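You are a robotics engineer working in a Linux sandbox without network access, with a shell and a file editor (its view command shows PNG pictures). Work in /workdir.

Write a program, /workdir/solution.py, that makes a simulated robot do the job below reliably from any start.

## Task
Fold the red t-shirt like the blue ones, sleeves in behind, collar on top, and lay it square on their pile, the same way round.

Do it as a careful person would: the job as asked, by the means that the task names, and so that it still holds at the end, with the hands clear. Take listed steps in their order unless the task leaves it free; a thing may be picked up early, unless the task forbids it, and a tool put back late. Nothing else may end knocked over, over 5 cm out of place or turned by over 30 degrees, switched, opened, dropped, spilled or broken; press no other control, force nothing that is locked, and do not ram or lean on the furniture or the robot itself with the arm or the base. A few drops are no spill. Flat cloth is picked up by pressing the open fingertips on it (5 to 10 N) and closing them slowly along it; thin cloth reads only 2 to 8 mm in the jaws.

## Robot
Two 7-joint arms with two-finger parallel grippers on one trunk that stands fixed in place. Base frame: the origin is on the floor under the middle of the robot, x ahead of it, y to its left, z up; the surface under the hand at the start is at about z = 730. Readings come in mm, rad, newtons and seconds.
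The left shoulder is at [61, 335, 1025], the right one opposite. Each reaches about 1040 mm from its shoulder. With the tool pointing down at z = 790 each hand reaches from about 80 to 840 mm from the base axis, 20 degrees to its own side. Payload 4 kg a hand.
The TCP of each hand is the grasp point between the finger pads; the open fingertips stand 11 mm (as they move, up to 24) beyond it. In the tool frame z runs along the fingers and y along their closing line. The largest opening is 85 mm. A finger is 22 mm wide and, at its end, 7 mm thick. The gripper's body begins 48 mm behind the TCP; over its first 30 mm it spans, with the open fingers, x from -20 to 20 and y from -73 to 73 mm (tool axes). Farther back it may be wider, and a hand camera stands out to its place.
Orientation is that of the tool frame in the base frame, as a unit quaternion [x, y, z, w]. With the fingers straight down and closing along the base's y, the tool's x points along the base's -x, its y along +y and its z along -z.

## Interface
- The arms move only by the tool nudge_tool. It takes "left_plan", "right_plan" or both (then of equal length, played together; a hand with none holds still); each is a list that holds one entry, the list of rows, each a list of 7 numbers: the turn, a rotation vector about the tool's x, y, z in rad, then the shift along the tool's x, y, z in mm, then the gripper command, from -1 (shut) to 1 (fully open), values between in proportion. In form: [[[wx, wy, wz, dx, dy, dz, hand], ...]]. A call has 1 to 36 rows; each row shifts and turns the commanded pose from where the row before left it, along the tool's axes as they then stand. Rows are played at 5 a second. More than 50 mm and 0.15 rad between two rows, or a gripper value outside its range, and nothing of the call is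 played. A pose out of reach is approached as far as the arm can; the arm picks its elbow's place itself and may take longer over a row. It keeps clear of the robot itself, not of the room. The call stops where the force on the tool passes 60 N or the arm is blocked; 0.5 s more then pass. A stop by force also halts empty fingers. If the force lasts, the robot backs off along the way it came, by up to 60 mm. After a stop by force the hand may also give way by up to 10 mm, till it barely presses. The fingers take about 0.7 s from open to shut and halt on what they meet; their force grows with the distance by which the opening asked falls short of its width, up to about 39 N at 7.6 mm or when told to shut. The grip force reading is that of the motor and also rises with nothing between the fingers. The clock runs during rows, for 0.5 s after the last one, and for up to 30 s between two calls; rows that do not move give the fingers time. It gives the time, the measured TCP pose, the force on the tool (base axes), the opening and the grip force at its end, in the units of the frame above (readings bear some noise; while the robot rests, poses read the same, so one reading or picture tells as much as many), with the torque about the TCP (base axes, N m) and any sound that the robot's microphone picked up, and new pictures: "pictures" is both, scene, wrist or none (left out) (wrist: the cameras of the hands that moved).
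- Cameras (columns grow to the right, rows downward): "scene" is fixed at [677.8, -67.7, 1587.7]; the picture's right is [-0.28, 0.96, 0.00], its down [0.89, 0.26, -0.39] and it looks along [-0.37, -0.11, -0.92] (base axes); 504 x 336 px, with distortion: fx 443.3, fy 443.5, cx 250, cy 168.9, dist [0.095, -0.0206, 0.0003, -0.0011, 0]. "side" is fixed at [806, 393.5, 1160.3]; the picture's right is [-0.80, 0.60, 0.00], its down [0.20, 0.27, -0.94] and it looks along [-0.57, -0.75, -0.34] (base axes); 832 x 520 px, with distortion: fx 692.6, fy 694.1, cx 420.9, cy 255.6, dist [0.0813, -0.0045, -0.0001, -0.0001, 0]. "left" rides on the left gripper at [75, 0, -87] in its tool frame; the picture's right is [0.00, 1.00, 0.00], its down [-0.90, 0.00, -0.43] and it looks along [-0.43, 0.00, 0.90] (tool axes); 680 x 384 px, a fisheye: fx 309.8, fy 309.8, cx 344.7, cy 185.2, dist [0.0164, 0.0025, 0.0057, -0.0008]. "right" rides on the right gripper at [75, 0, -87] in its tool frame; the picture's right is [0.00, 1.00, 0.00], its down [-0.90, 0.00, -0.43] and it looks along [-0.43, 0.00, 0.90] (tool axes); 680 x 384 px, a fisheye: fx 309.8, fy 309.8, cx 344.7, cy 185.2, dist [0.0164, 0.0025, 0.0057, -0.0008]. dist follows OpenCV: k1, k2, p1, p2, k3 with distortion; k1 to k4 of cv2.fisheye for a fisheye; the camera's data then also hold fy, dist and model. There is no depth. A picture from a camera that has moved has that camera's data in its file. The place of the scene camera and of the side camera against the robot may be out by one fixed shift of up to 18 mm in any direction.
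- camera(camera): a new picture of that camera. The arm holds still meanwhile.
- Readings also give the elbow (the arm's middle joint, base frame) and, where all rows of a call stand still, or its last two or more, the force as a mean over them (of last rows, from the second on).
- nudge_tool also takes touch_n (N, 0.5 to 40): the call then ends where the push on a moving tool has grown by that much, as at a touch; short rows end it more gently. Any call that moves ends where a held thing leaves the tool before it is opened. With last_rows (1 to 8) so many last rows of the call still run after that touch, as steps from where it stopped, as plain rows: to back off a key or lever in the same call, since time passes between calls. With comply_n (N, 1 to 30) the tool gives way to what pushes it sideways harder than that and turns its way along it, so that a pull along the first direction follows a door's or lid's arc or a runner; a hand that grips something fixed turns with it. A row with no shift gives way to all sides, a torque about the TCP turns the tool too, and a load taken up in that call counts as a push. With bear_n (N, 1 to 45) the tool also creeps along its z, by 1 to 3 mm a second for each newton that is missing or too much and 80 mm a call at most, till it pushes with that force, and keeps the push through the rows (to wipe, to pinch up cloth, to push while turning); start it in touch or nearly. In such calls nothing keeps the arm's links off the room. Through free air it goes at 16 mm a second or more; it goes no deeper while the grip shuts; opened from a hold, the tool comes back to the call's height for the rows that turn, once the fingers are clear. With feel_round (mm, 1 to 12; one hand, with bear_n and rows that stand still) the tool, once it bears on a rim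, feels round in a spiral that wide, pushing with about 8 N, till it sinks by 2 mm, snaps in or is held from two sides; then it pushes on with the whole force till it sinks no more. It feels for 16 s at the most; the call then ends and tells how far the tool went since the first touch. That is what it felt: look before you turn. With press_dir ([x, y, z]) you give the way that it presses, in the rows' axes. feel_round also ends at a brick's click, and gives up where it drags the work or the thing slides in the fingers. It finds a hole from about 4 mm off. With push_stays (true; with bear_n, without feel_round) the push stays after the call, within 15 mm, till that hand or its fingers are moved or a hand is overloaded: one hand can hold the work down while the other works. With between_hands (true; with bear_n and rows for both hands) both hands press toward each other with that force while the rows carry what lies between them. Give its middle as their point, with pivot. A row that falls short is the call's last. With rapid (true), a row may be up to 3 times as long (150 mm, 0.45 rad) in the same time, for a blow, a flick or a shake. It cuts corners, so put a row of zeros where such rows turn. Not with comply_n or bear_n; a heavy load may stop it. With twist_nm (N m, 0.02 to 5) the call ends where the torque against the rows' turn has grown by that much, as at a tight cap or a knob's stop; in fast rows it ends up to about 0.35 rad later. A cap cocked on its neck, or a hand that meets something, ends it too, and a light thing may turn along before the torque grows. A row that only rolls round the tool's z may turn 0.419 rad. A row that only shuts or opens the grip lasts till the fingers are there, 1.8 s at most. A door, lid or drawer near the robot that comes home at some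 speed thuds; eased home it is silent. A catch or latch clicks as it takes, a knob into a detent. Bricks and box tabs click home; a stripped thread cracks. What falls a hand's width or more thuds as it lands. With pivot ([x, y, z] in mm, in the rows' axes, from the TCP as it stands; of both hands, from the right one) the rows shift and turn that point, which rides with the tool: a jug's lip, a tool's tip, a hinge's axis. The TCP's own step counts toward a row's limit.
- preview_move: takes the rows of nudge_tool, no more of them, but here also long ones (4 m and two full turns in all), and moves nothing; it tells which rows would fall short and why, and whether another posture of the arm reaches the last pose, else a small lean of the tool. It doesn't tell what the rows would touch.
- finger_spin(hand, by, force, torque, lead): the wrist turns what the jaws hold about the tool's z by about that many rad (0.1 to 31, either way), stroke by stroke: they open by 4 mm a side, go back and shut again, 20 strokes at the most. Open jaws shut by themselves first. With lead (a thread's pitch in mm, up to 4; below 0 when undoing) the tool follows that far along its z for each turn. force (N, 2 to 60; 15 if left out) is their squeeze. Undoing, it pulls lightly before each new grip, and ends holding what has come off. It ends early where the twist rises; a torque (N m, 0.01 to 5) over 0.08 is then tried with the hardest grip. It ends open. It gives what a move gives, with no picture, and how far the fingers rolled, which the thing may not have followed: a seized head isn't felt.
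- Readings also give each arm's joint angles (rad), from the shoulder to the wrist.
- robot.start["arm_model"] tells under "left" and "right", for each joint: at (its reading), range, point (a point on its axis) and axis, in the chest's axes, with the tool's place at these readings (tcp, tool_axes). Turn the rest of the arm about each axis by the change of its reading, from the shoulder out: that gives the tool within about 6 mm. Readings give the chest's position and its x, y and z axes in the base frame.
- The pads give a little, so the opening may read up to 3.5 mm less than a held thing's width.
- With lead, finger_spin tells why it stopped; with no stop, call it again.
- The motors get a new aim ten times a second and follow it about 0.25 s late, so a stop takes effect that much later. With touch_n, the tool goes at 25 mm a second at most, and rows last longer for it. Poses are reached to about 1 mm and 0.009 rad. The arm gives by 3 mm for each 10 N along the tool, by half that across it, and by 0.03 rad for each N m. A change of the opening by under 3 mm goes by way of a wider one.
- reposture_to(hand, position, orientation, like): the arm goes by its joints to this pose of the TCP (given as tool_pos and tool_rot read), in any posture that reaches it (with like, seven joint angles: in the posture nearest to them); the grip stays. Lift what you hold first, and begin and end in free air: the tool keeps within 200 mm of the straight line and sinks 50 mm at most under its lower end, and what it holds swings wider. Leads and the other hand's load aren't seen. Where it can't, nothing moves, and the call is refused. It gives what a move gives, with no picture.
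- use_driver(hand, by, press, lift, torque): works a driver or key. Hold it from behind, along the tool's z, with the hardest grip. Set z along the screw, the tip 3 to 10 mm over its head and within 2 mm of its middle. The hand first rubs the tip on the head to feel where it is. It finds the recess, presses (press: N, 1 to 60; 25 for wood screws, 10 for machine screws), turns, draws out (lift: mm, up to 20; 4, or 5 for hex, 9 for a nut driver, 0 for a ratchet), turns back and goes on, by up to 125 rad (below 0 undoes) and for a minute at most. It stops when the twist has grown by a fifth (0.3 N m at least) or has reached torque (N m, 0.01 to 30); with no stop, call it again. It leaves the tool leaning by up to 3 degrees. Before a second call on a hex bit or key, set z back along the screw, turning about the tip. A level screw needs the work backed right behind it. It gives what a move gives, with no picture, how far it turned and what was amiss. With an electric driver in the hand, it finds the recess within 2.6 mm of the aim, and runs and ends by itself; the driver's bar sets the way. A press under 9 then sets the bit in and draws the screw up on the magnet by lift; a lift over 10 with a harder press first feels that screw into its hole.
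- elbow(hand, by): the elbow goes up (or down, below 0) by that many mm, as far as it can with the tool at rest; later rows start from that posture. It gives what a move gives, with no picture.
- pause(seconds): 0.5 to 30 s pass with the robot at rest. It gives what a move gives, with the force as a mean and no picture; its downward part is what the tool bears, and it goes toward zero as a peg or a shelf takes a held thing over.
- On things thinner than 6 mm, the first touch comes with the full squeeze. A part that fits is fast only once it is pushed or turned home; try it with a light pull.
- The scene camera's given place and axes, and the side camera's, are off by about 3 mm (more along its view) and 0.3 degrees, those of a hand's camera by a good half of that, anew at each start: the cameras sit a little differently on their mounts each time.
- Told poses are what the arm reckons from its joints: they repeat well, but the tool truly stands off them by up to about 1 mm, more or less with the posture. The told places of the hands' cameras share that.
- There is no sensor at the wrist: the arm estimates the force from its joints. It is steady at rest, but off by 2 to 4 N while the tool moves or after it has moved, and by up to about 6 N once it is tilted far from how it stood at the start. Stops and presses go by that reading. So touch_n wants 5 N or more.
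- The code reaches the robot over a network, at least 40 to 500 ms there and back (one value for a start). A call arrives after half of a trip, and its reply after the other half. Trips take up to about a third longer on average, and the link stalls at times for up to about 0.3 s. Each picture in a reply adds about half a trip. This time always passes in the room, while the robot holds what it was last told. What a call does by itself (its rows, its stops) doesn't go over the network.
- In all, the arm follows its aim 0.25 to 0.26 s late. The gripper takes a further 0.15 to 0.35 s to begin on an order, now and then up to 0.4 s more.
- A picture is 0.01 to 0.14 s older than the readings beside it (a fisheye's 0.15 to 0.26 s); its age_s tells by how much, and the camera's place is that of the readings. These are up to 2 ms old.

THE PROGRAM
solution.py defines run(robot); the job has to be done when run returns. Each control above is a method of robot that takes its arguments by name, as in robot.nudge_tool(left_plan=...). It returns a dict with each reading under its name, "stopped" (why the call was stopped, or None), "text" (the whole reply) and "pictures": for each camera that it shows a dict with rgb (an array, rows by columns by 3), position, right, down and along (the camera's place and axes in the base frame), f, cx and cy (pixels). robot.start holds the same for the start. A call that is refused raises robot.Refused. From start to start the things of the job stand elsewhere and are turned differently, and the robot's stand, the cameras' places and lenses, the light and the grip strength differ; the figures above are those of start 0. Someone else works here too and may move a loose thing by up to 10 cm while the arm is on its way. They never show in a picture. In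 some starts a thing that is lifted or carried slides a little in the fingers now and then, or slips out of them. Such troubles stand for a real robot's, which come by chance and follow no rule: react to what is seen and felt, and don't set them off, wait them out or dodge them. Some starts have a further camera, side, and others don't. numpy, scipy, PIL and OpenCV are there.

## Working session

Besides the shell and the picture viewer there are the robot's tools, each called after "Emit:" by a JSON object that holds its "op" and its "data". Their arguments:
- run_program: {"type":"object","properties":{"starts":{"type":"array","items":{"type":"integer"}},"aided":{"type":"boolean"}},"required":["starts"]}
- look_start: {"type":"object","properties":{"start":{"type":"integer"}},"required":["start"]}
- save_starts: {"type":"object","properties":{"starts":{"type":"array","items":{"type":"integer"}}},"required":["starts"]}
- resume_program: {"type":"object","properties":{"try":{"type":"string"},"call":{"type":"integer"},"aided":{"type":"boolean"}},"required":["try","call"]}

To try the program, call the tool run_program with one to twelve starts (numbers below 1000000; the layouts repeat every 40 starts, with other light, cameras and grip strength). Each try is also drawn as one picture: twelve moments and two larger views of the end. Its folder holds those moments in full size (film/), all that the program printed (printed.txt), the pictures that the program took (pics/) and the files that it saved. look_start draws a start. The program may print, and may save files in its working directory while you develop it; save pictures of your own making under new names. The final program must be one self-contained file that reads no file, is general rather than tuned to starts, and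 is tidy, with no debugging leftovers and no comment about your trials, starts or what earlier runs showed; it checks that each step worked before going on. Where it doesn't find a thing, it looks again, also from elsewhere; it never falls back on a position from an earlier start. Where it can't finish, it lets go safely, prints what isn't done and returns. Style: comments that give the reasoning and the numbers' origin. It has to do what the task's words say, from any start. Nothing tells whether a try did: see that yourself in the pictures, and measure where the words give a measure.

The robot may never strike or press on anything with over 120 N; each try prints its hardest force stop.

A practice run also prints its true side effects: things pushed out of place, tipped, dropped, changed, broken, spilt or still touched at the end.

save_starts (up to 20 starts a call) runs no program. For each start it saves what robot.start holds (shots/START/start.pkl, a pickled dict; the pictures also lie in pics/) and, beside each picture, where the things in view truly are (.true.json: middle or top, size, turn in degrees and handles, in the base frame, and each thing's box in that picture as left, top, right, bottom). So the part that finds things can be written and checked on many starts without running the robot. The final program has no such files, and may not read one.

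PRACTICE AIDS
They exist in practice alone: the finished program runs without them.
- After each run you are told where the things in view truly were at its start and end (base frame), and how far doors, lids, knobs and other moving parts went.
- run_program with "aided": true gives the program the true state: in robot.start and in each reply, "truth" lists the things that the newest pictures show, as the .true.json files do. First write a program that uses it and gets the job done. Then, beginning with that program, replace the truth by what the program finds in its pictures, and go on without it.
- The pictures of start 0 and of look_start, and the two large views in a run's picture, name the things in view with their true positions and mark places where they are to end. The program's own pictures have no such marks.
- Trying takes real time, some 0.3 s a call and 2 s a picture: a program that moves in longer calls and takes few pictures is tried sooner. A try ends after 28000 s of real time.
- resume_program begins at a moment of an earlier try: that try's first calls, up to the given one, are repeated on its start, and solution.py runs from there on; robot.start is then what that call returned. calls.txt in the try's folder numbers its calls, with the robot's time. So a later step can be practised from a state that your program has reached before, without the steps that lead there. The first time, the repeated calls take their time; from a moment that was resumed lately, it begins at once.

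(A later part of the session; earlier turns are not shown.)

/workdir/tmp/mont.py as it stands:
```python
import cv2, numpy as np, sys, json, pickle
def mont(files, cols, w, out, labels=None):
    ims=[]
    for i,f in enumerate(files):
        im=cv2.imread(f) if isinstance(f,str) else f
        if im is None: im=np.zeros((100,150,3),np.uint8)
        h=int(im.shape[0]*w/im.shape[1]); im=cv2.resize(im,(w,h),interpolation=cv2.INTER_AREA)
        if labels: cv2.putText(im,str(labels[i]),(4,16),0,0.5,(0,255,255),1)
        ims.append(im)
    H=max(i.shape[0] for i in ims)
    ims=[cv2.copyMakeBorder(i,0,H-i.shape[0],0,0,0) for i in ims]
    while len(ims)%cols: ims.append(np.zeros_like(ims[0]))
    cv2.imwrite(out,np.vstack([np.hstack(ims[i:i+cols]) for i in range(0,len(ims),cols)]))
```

View /workdir/tmp/a.png

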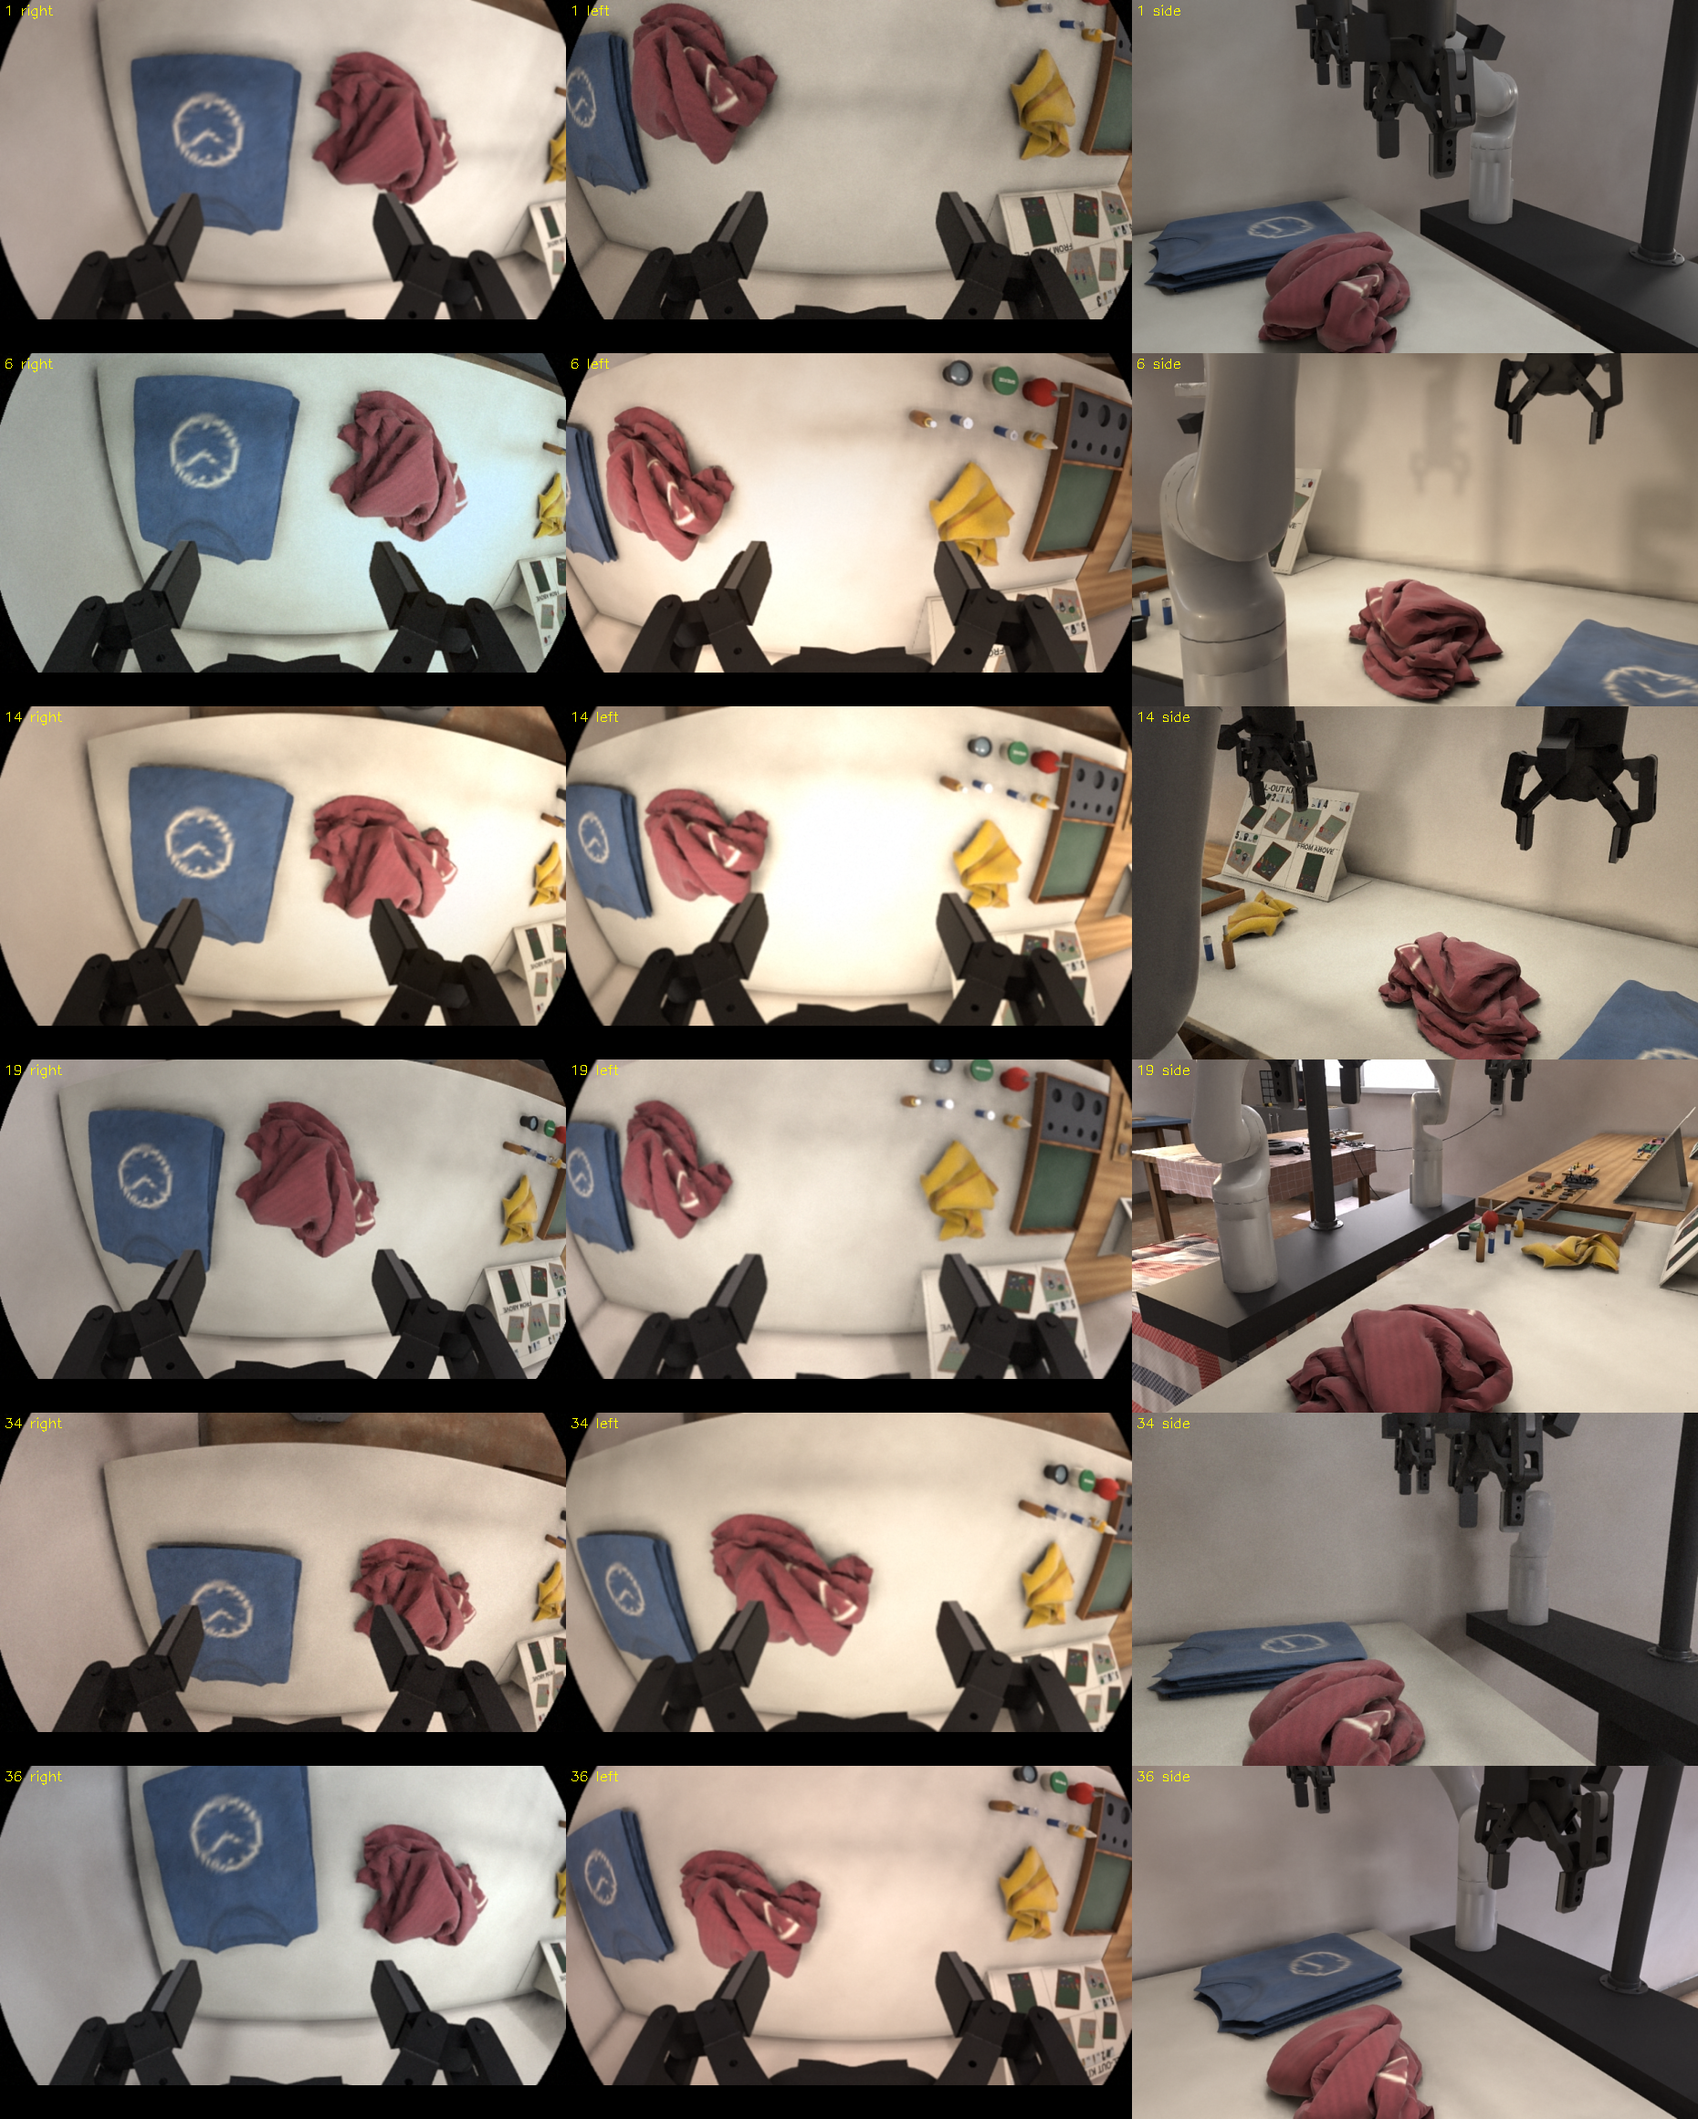

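```bash
cd /workdir; cat > tmp/geo.py <<'E'
import numpy as np, cv2
def project(pic, P):
    d=np.asarray(P,float)-pic['position']
    x,y,z=d@pic['right'],d@pic['down'],d@pic['along']
    k=pic['dist']
    if pic['model']=='fisheye':
        r=np.hypot(x,y)+1e-9; t=np.arctan2(r,z); t2=t*t
        s=t*(1+t2*(k[0]+t2*(k[1]+t2*(k[2]+t2*k[3]))))/r
        u,v=x*s,y*s; ok=t<1.12
    else:
        ok=z>1; z=np.where(ok,z,1); a,b=x/z,y/z; r2=a*a+b*b
        s=1+r2*(k[0]+r2*(k[1]+r2*k[4]))
        u=a*s+2*k[2]*a*b+k[3]*(r2+2*a*a); v=b*s+k[2]*(r2+2*b*b)+2*k[3]*a*b; ok&=r2<1.5
    u=u*pic['f']+pic['cx']; v=v*pic['fy']+pic['cy']
    return np.where(ok,u,-10),np.where(ok,v,-10)
def ortho(pic,z=730,x0=100,x1=1100,y0=-900,y1=700,res=2):
    X,Y=np.meshgrid(np.arange(x1,x0,-res),np.arange(y1,y0,-res),indexing='ij')
    u,v=project(pic,np.stack([X,Y,np.full(X.shape,z)],-1))
    im=cv2.remap(pic['rgb'],u.astype('f4'),v.astype('f4'),cv2.INTER_LINEAR)[...,::-1].copy()
    return im
def grid(im,x0=100,x1=1100,y0=-900,y1=700,res=2):
    for x in range(int(np.ceil(x0/100))*100,int(x1),100):
        r=int((x1-x)/res); im[r,::4]=(0,255,0); cv2.putText(im,str(x),(0,r),0,0.4,(0,255,255),1)
    for y in range(int(np.ceil(y0/100))*100+100,int(y1),100):
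        c=int((y1-y)/res); im[::4,c]=(0,255,0); cv2.putText(im,str(y),(c,12),0,0.4,(0,255,255),1)
    return im
E
python3 - <<'E'
import sys; sys.path.insert(0,'tmp')
from mont import *
from geo import *
ims=[]
for i in [14,34]:
    d=pickle.load(open(f'shots/{i}/start.pkl','rb'))
    for c in ['left','right']:
        ims.append(grid(ortho(d['pictures'][c],y0=-1000,y1=800),y0=-1000,y1=800))
mont(ims,2,900,'tmp/a.png')
E
```

```text
Traceback (most recent call last):
  File "<stdin>", line 8, in <module>
  File "/workdir/tmp/geo.py", line 23, in grid
    r=int((x1-x)/res); im[r,::4]=(0,255,0); cv2.putText(im,str(x),(0,r),0,0.4,(0,255,255),1)
                       ~~^^^^^^^
IndexError: index 500 is out of bounds for axis 0 with size 500
```

View /workdir/tmp/a.png

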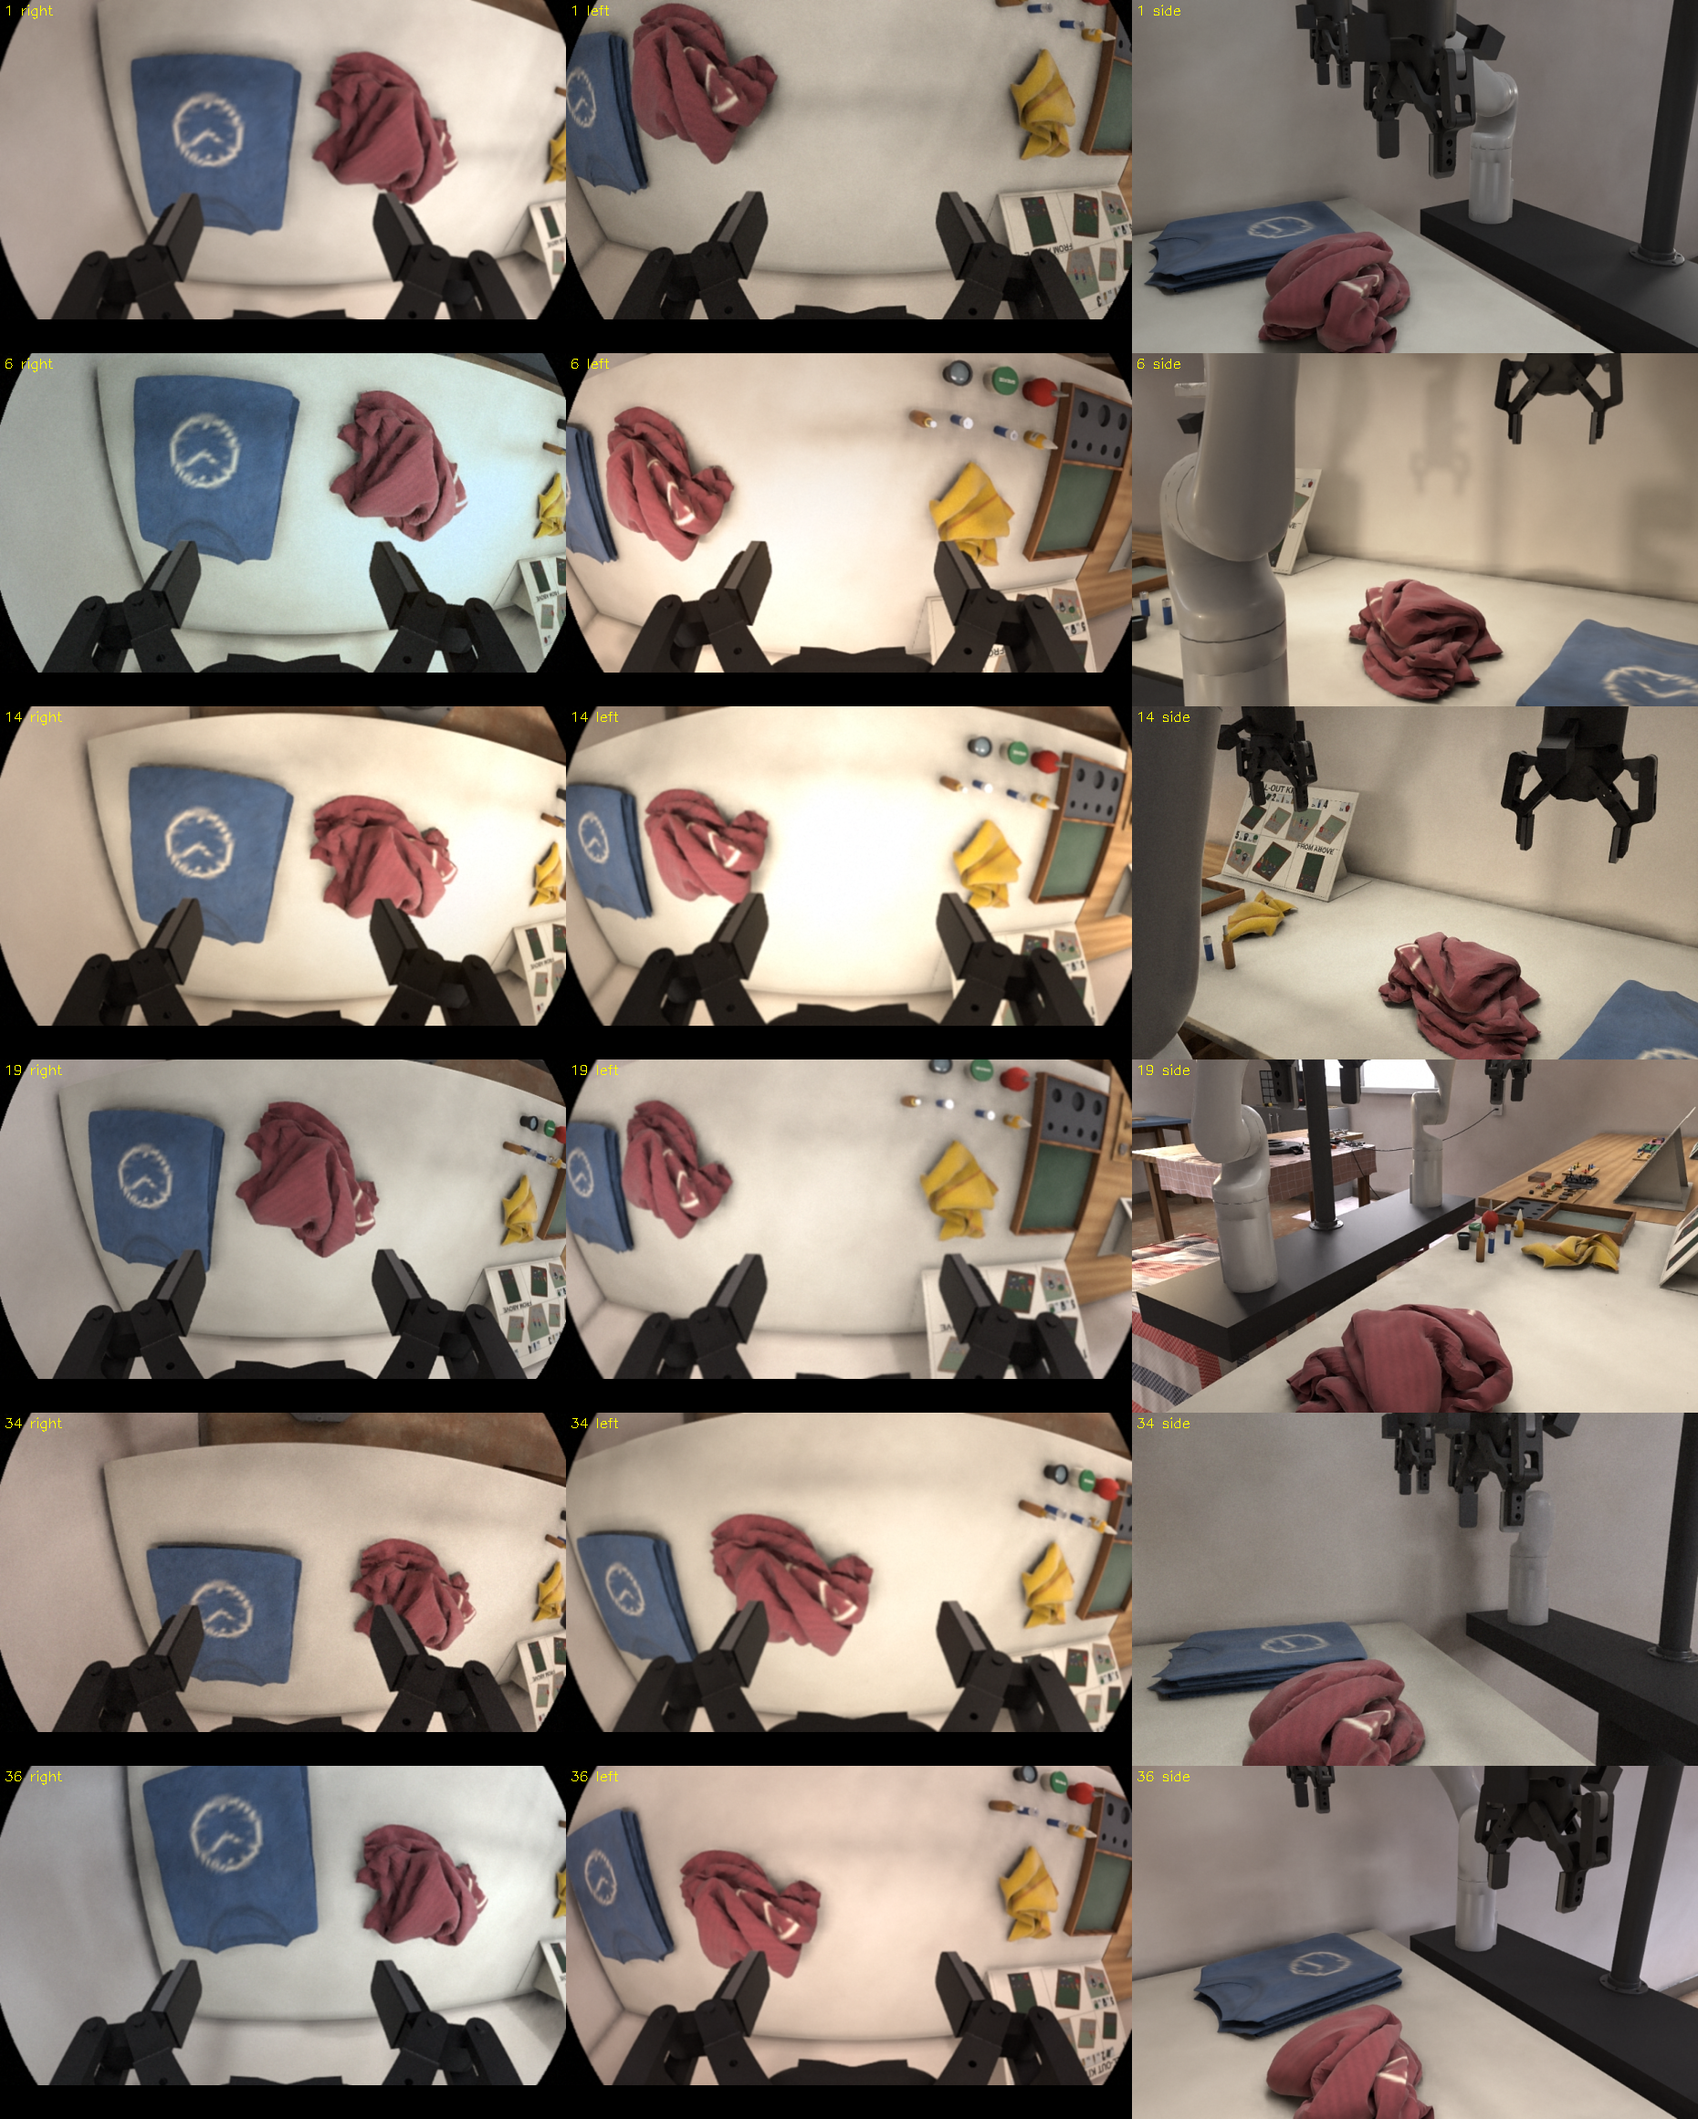

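```bash
cd /workdir; sed -i 's|range(int(np.ceil(x0/100))\*100,int(x1),100)|range(int(np.floor(x0/100))*100+100,int(x1),100)|; s|range(int(np.ceil(y0/100))\*100+100|range(int(np.floor(y0/100))*100+100|' tmp/geo.py; python3 - <<'E'
import sys; sys.path.insert(0,'tmp')
from mont import *
from geo import *
ims=[]
for i in [14,34]:
    d=pickle.load(open(f'shots/{i}/start.pkl','rb'))
    for c in ['left','right']:
        ims.append(grid(ortho(d['pictures'][c],y0=-1000,y1=800),y0=-1000,y1=800))
mont(ims,2,900,'tmp/a.png')
E
```

```text
(no output)
```

View /workdir/tmp/a.png

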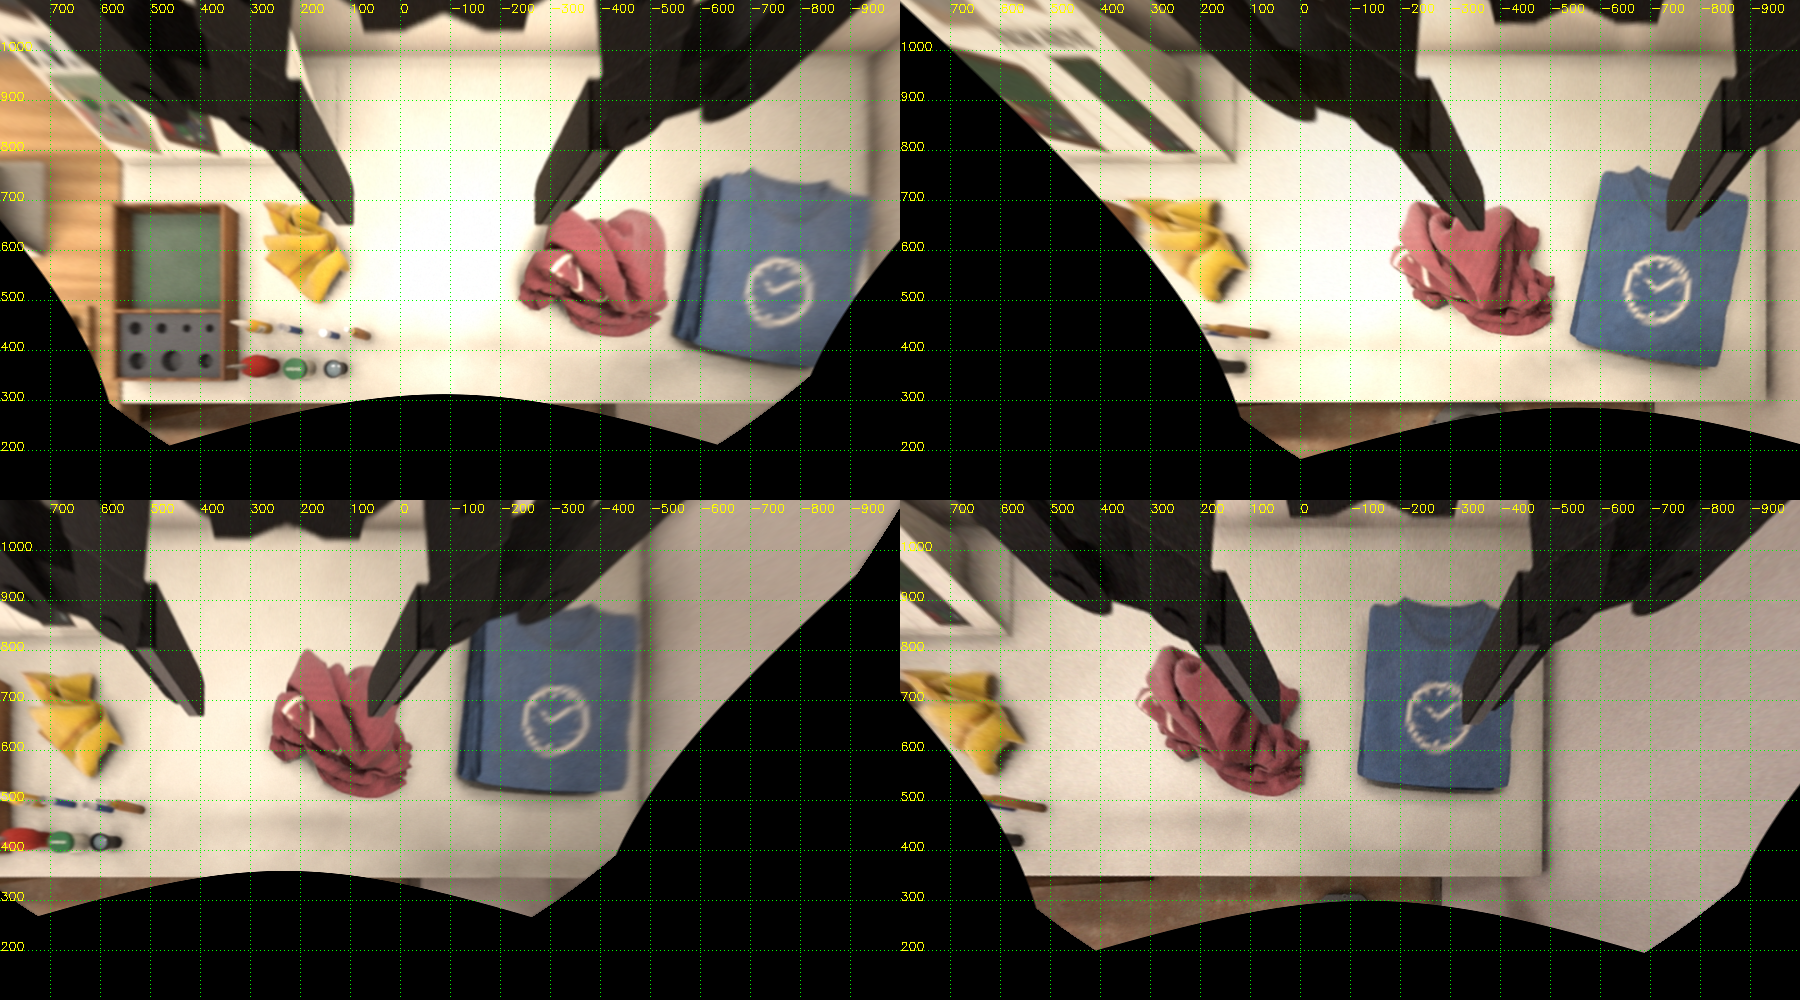

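```bash
cd /workdir; mkdir -p dev; cat > dev/lib0.py <<'E'
import time
import cv2
import numpy as np
from scipy.spatial.transform import Rotation as Rot

HANDS = ("left", "right")
DOWN = np.diag([-1.0, 1.0, -1.0])

def ori(yaw=0.0, lean=0.0, spin=0.0):
    """yaw about vertical, lean of fingers toward that heading, spin about the fingers (deg)."""
    return (Rot.from_euler("ZY", [yaw, -lean], degrees=True).as_matrix() @ DOWN
            @ Rot.from_euler("z", -spin, degrees=True).as_matrix())

class Arms:
    def __init__(s, robot):
        s.robot = robot
        s.last = robot.start
        s.grip = {h: (1.0 if robot.start[h + "_opening"] > 70 else -1.0) for h in HANDS}
    def pos(s, h): return np.array(s.last[h + "_tool_pos"], float)
    def rot(s, h): return Rot.from_quat(s.last[h + "_tool_rot"]).as_matrix()
    def call(s, name, **kw):
        t = time.time()
        r = getattr(s.robot, name)(**kw)
        if "left_tool_pos" in r: s.last = r
        if r.get("stopped"): print("  STOP", name, r["stopped"])
        return r
    def play(s, tracks, **kw):
        n = max(len(t) for t in tracks.values())
        r = None
        pics = kw.pop("pictures", None)
        for a in range(0, n, 36):
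            args = {}
            for h, t in tracks.items():
                t = t + [t[-1]] * (n - len(t))
                p, R = (s.pos(h), s.rot(h)) if a == 0 else t[a - 1][:2]
                rows = []
                for q, Q, g in t[a:a + 36]:
                    rows.append([*Rot.from_matrix(R.T @ Q).as_rotvec(), *(R.T @ (q - p)), g])
                    p, R = q, Q
                    s.grip[h] = g
                args[h + "_plan"] = [[[float(v) for v in row] for row in rows]]
            if pics and a + 36 >= n: args["pictures"] = pics
            r = s.call("nudge_tool", **args, **kw)
            if r["stopped"]: break
        return r
    def go(s, *legs, step=45.0, turn=0.14, **kw):
        """legs: dicts hand -> (pos|None, R|None, grip|None)"""
        hs = [h for h in HANDS if any(h in l for l in legs)]
        cur = {h: (s.pos(h), s.rot(h), s.grip[h]) for h in hs}
        tr = {h: [] for h in hs}
        for l in legs:
            tgt = {}
            n = l.get("rows", 1)
            for h in hs:
                t = list(l.get(h, ())) + [None] * 3
                tgt[h] = (cur[h][0] if t[0] is None else np.array(t[0], float),
                          cur[h][1] if t[1] is None else t[1], cur[h][2] if t[2] is None else t[2])
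                n = max(n, int(np.ceil(np.linalg.norm(tgt[h][0] - cur[h][0]) / l.get("step", step))),
                        int(np.ceil(Rot.from_matrix(cur[h][1].T @ tgt[h][1]).magnitude() / turn)))
            for h in hs:
                (p, R, g), (q, Q, k) = cur[h], tgt[h]
                w = Rot.from_matrix(R.T @ Q).as_rotvec()
                for i in range(1, n + 1):
                    f = i / n
                    tr[h].append((p + (q - p) * f, R @ Rot.from_rotvec(w * f).as_matrix(), g + (k - g) * f))
            cur = tgt
        r = s.play(tr, **kw)
        for h in hs:
            e = np.linalg.norm(s.pos(h) - cur[h][0])
            if e > 8 and not kw.get("touch_n") and not kw.get("bear_n"): print("  short", h, round(e), cur[h][0], s.pos(h))
        return r
    def info(s, tag=""):
        r = s.last
        print(tag, "t", r["time"], *[f"{h[0]}: {r[h+'_tool_pos']} F{r[h+'_ft_force']} o{r[h+'_opening']} g{r[h+'_grip_force']} q{r[h+'_joint angles']}" for h in HANDS], sep=" | ")
        for t in r.get("truth", []) or []:
            if "red t" in t["name"]: print("    ", {k: v for k, v in t.items() if k not in ("name", "box")})
E
cat > dev/e1.py <<'E'
def run(robot):
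    A = Arms(robot); A.info("start")
    T = time.time()
    red = [t for t in robot.start["truth"] if "red t" in t["name"]][0]
    c = np.array(red["centre"])
    A.go({"left": ([480, 330, 1250], ori(0, -10)), "right": ([c[0], c[1], 1000], ori(0, 0))}, pictures="both"); A.info("look")
    print(A.last["text"]); print("real", time.time() - T)
    A.go({"right": ([c[0], c[1], 870],)}, {"right": ([c[0], c[1], 810],), "step": 20}, pictures="wrist"); A.info("down")
    A.go({"right": (None, None, -1), "rows": 6}, pictures="wrist"); A.info("shut")
    print("real", time.time() - T)
    A.go({"right": ([c[0], c[1], 1150],)}, {"right": ([c[0], c[1] - 50, 1500], ori(30, 90)), "left": ([400, 450, 1100], ori(-70, 50))}, pictures="both"); A.info("lift")
    print("real", time.time() - T)
    r = A.call("pause", seconds=3); A.info("pause")
    print("real", time.time() - T)
    r = robot.camera(camera="left"); print(r["text"], r.keys())
    print("real", time.time() - T)
E
cat dev/lib0.py dev/e1.py > solution.py
```

```text
(no output)
```

Emit:
{"op": "run_program", "data": {"starts": [3], "aided": true}}

```text
start 3: the program ran to its end; ended at 25 s after 6 calls; force stops 0; side effects: work shirt is still touched; picture: runs/004_start3/film.png
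truly, at the start (base frame, mm): red t-shirt middle [546.0, -11.0, 769.0], its own corners (two of the hem, then the upper outer ends) [[495.0, -133.0, 732.0], [524.0, -56.0, 732.0], [613.0, -27.0, 731.0], [420.0, -83.0, 731.0]], the middle of its top edge [562.0, 110.0, 732.0], 14% lying open; folded blue t-shirt middle [539.0, -388.0, 759.0], turned -87.0 degrees; folded blue t-shirt middle [554.0, -380.0, 739.0], turned -90.0 degrees
truly, at the end (base frame, mm): red t-shirt middle [584.0, -40.0, 1251.0], its own corners (two of the hem, then the upper outer ends) [[627.0, -64.0, 1117.0], [648.0, -55.0, 1314.0], [654.0, -18.0, 1193.0], [522.0, -95.0, 942.0]], the middle of its top edge [605.0, 21.0, 1089.0], 7% lying open; winding key middle [381.0, 420.0, 774.0], turned -90.0 degrees; blue cell middle [381.0, 480.0, 755.0], turned -90.0 degrees; eye loupe middle [316.0, 470.0, 748.0], turned -90.0 degrees; blue cell middle [391.0, 555.0, 755.0], turned -90.0 degrees; grease pot middle [316.0, 540.0, 749.0], turned -90.0 degrees; duster middle [554.0, 533.0, 748.0], its own corners [[636.0, 597.0, 741.0], [645.0, 506.0, 737.0], [479.0, 539.0, 731.0], [536.0, 626.0, 731.0]], 25% lying open; oil bottle middle [396.0, 620.0, 766.0], turned -90.0 degrees
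own | t | 5.5 | l: [472.2, 285.4, 1216.9] F[-0.9, 1.6, -1.2] o85.3 g0.0 q[0.12, 0.382, 0.052, 0.836, -0.035, 2.047, 3.056] | r: [545.9, -10.5, 810.1] F[0.9, -0.4, 1.3] o85.3 g0.7 q[0.248, 0.986, -0.693, 1.281, 0.642, 1.094, 2.136]
     {'centre': [546.0, -10.0, 765.0], 'corners': [[418.0, -114.0, 743.0], [597.0, -143.0, 735.0], [663.0, 38.0, 778.0], [543.0, 133.0, 733.0]], 'top_z': 832.0, 'own_corners': [[495.0, -133.0, 732.0], [524.0, -56.0, 731.0], [613.0, -27.0, 731.0], [420.0, -83.0, 731.0]], 'lies_open': 0.14, 'neck': [562.0, 110.0, 732.0]}
shut | t | 14.2 | l: [472.2, 285.4, 1216.8] F[-0.1, 1.4, 0.1] o85.3 g0.2 q[0.12, 0.382, 0.052, 0.836, -0.035, 2.047, 3.056] | r: [545.6, -11.0, 810.4] F[1.1, 0.5, 0.3] o7.9 g7.9 q[0.246, 0.984, -0.693, 1.285, 0.642, 1.093, 2.135]
     {'centre': [545.0, -11.0, 763.0], 'corners': [[414.0, -102.0, 740.0], [599.0, -144.0, 736.0], [661.0, 31.0, 786.0], [543.0, 134.0, 733.0]], 'top_z': 825.0, 'own_corners': [[495.0, -133.0, 732.0], [524.0, -56.0, 732.0], [613.0, -27.0, 731.0], [420.0, -83.0, 731.0]], 'lies_open': 0.14, 'neck': [560.0, 109.0, 732.0]}
real 91.7008855342865
  short left 38 [ 400.  450. 1100.] [ 411.1  419.9 1119.8]
  short right 30 [ 546.  -61. 1500.] [ 547.5  -55.8 1470.2]
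lift | t | 20.6 | l: [411.1, 419.9, 1119.8] F[1.8, 0.3, 2.8] o85.3 g0.1 q[-1.021, 1.496, -2.8, 1.653, 1.035, 2.049, 3.06] | r: [547.5, -55.8, 1470.2] F[-1.3, 0.4, -1.9] o6.8 g4.8 q[0.344, -0.126, -0.154, 1.47, 0.007, 0.361, 3.081]
     {'centre': [584.0, -41.0, 1250.0], 'corners': [[507.0, -18.0, 992.0], [543.0, -124.0, 946.0], [682.0, -71.0, 1342.0], [647.0, 65.0, 1197.0]], 'top_z': 1500.0, 'own_corners': [[630.0, -66.0, 1117.0], [648.0, -54.0, 1313.0], [655.0, -19.0, 1192.0], [522.0, -99.0, 941.0]], 'lies_open': 0.07, 'neck': [609.0, 20.0, 1087.0]}
real 151.99624919891357
pause | t | 24.7 | l: [411.1, 419.7, 1119.9] F[1.2, 0.3, 2.5] o85.3 g0.0 q[-1.021, 1.496, -2.798, 1.653, 1.035, 2.049, 3.06] | r: [547.9, -55.9, 1470.7] F[-1.3, 0.7, -1.2] o6.8 g4.9 q[0.342, -0.126, -0.154, 1.468, 0.007, 0.363, 3.079]
     {'centre': [584.0, -40.0, 1251.0], 'corners': [[514.0, 2.0, 1027.0], [543.0, -120.0, 946.0], [684.0, -70.0, 1343.0], [647.0, 65.0, 1198.0]], 'top_z': 1500.0, 'own_corners': [[627.0, -64.0, 1117.0], [648.0, -55.0, 1314.0], [654.0, -19.0, 1193.0], [522.0, -95.0, 942.0]], 'lies_open': 0.07, 'neck': [606.0, 21.0, 1088.0]}
real 175.13894724845886
taken dict_keys(['stopped', 'text', 'taken', 'truth', 'pictures'])
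real 178.09988236427307
```

```bash
cd /workdir; ls runs runs/*/ runs/*/*/
```

```text
runs:
002_start1
004_start3

runs/002_start1/:
pics

runs/002_start1/pics/:
000_left.json
000_left.png
000_right.json
000_right.png
000_scene.json
000_scene.png
000_side.json
000_side.png

runs/004_start3/:
calls.txt
film
film.png
pics
printed.txt
solution.py

runs/004_start3/film/:
00_0s.png
01_0s.png
02_3s.png
03_3s.png
04_3s.png
05_14s.png
06_14s.png
07_21s.png
08_21s.png
09_21s.png
10_25s.png
11_25s.png

runs/004_start3/pics/:
000_left.json
000_left.png
000_right.json
000_right.png
000_scene.json
000_scene.png
000_side.json
000_side.png
001_left.json
001_left.png
001_right.json
001_right.png
001_scene.json
001_scene.png
002_right.json
002_right.png
003_right.json
003_right.png
005_left.json
005_left.png
005_right.json
005_right.png
005_scene.json
005_scene.png
007_left.json
007_left.png
```

View /workdir/runs/004_start3/film.png

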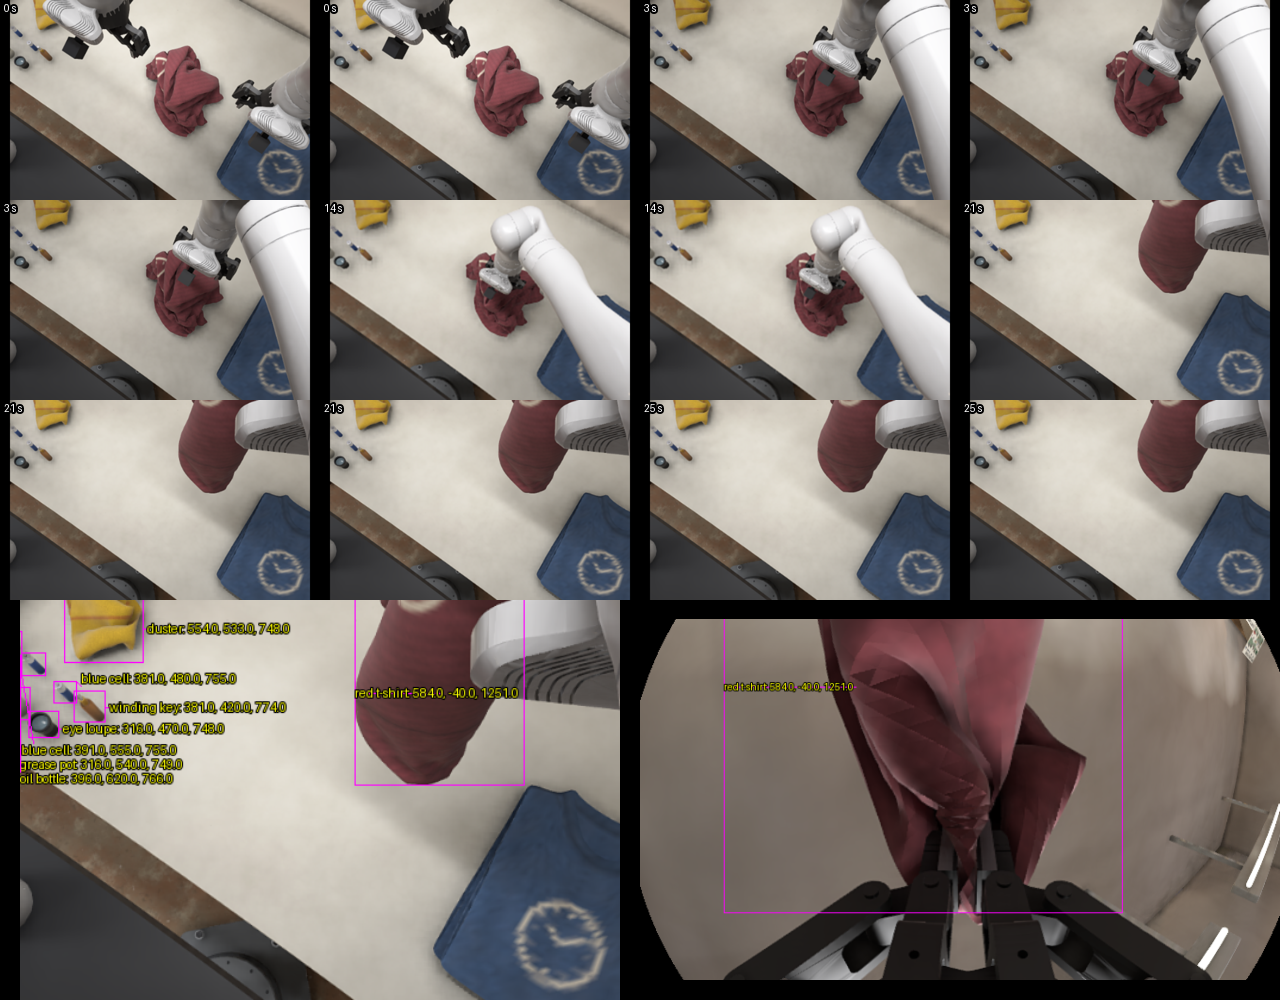

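```bash
cd /workdir; head -c 2800 runs/004_start3/printed.txt; cut -c1-200 runs/004_start3/calls.txt; python3 -c "
import cv2;print(cv2.imread('runs/004_start3/film/11_25s.png').shape)"
```

```text
start | t | 0.0 | l: [445.9, 113.3, 1101.1] F[0.0, 0.0, 0.0] o85.3 g0.1 q[0.222, 0.344, -0.431, 1.297, 0.141, 1.531, 2.505] | r: [501.1, -210.3, 1027.7] F[0.0, 0.0, 0.0] o85.3 g0.2 q[-0.293, 0.518, -0.906, 1.435, 0.408, 1.384, 2.519]
     {'centre': [546.0, -11.0, 769.0], 'corners': [[418.0, -114.0, 743.0], [597.0, -143.0, 735.0], [664.0, 37.0, 777.0], [543.0, 133.0, 733.0]], 'top_z': 842.0, 'own_corners': [[495.0, -133.0, 732.0], [524.0, -56.0, 732.0], [613.0, -27.0, 731.0], [420.0, -83.0, 731.0]], 'lies_open': 0.14, 'neck': [562.0, 110.0, 732.0]}
  short left 56 [ 480.  330. 1250.] [ 472.2  285.4 1216.8]
  short right 35 [ 546.  -11. 1000.] [ 538.6  -44.6 1004.5]
look | t | 3.0 | l: [472.2, 285.4, 1216.8] F[-1.0, 0.0, -1.0] o85.3 g0.0 q[0.12, 0.382, 0.052, 0.836, -0.035, 2.047, 3.056] | r: [538.6, -44.6, 1004.5] F[0.3, 0.5, -0.3] o85.3 g0.0 q[0.175, 0.75, -0.803, 1.089, 0.515, 1.491, 2.272]
     {'centre': [546.0, -11.0, 769.0], 'corners': [[418.0, -114.0, 743.0], [597.0, -143.0, 735.0], [664.0, 37.0, 777.0], [543.0, 133.0, 733.0]], 'top_z': 842.0, 'own_corners': [[495.0, -133.0, 732.0], [524.0, -56.0, 732.0], [613.0, -27.0, 731.0], [420.0, -83.0, 731.0]], 'lies_open': 0.14, 'neck': [562.0, 110.0, 732.0]}
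time: 3.0
left_tool_pos: [472.2, 285.4, 1216.8]
left_tool_rot: [0.0, 0.998, -0.002, -0.061]
left_ft_force: [-1.0, 0.0, -1.0]
left_wrist_torque: [0.1, -0.04, -0.1]
left_opening: 85.3
left_grip_force: 0.0
left_joint angles: [0.12, 0.382, 0.052, 0.836, -0.035, 2.047, 3.056]
left_elbow: [217.0, 315.9, 1415.1]
left hand out of reach, approached as far as the arm can: row 5 (row 5: joint 6, 7 at its end (1 is at the shoulder); short by 12.0 mm and 0.017 rad)
right_tool_pos: [538.6, -44.6, 1004.5]
right_tool_rot: [0.0, 1.0, 0.0, 0.0]
right_ft_force: [0.3, 0.5, -0.3]
right_wrist_torque: [-0.05, -0.21, 0.02]
right_opening: 85.3
right_grip_force: 0.0
right_joint angles: [0.175, 0.75, -0.803, 1.089, 0.515, 1.491, 2.272]
right_elbow: [340.0, -288.1, 1336.1]
left joints allow a turn about the tool's z of: [0.0, -6.109]
right joints allow a turn about the tool's z of: [5.934, -0.873]
chest position: [-0.1, 0.1, 1024.9]
chest axes: [[1.0, 0.0, 0.0], [0.0, 1.0, 0.0], [0.0, 0.0, 1.0]]
real 4.8001110553741455
down | t | 5.5 | l: [472.2, 285.4, 1216.9] F[-0.9, 1.6, -1.2] o85.3 g0.0 q[0.12, 0.382, 0.052, 0.836, -0.035, 2.047, 3.056] | r: [545.9, -10.5, 810.1] F[0.9, -0.4, 1.3] o85.3 g0.7 q[0.248, 0.986, -0.693, 1.281, 0.642, 1.094, 2.136]
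     {'centre': [546.0, -10.0, 765.0], 'corners': [[418.0, -114.0, 743.0], [597.0, -143.0, 735.0], [663.0, 38.0, 778.0], [543.0, 133.0, 733.0]], 'top_z': 832.0, 'own_corners': [[495.0, -133.0, 732.0], [524.0, -56.0, 731.0], [613.0, -27.0, 731.0], [420.0, -83.0, 731.0]], 'lies_open': 0.14, 'neck': [562.0, 110.0, 732.0]}
shut | t | 141 3.0 s nudge_tool
2 5.5 s nudge_tool
3 14.2 s nudge_tool
4 20.6 s nudge_tool
5 24.7 s pause
6 24.9 s camera
(400, 640, 3)
```

```bash
cd /workdir; cat >> tmp/geo.py <<'E'
import json
def load(path):
    d=json.load(open(path.replace('.png','.json')))
    for k in ('position','right','down','along','dist'): d[k]=np.array(d[k],float)
    d['rgb']=cv2.imread(path)[...,::-1].copy()
    return d
E
python3 - <<'E'
import sys; sys.path.insert(0,'tmp')
from mont import *
from geo import *
ims=[]
for s,c in [(6,'side'),(14,'side'),(1,'side'),(21,'right')]:
    f=f'shots/{s}/pics/000_{c}.png'
    p=load(f); t=[t for t in json.load(open(f.replace('.png','.true.json')))['things'] if 'red t' in t['name']][0]
    u,v=project(p,np.array(t['own_corners']+[t['neck']]))
    cu,cv_=project(p,np.array(t['centre']))
    h=110 if c=='right' else 170
    k=700/(2*h)
    M=np.array([[k,0,350-k*cu],[0,k,260-k*cv_]])
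    im=cv2.warpAffine(p['rgb'][...,::-1],M,(700,520),flags=cv2.INTER_CUBIC)
    for a,b,n in zip(u,v,['h0','h1','s2','s3','n']):
        q=(M@[a,b,1]).astype(int); cv2.circle(im,tuple(q),4,(0,255,0),1); cv2.putText(im,n,tuple(q+5),0,0.5,(0,255,0),1)
    ims.append(im)
mont(ims,2,700,'tmp/a.png')
E
```

```text
(no output)
```

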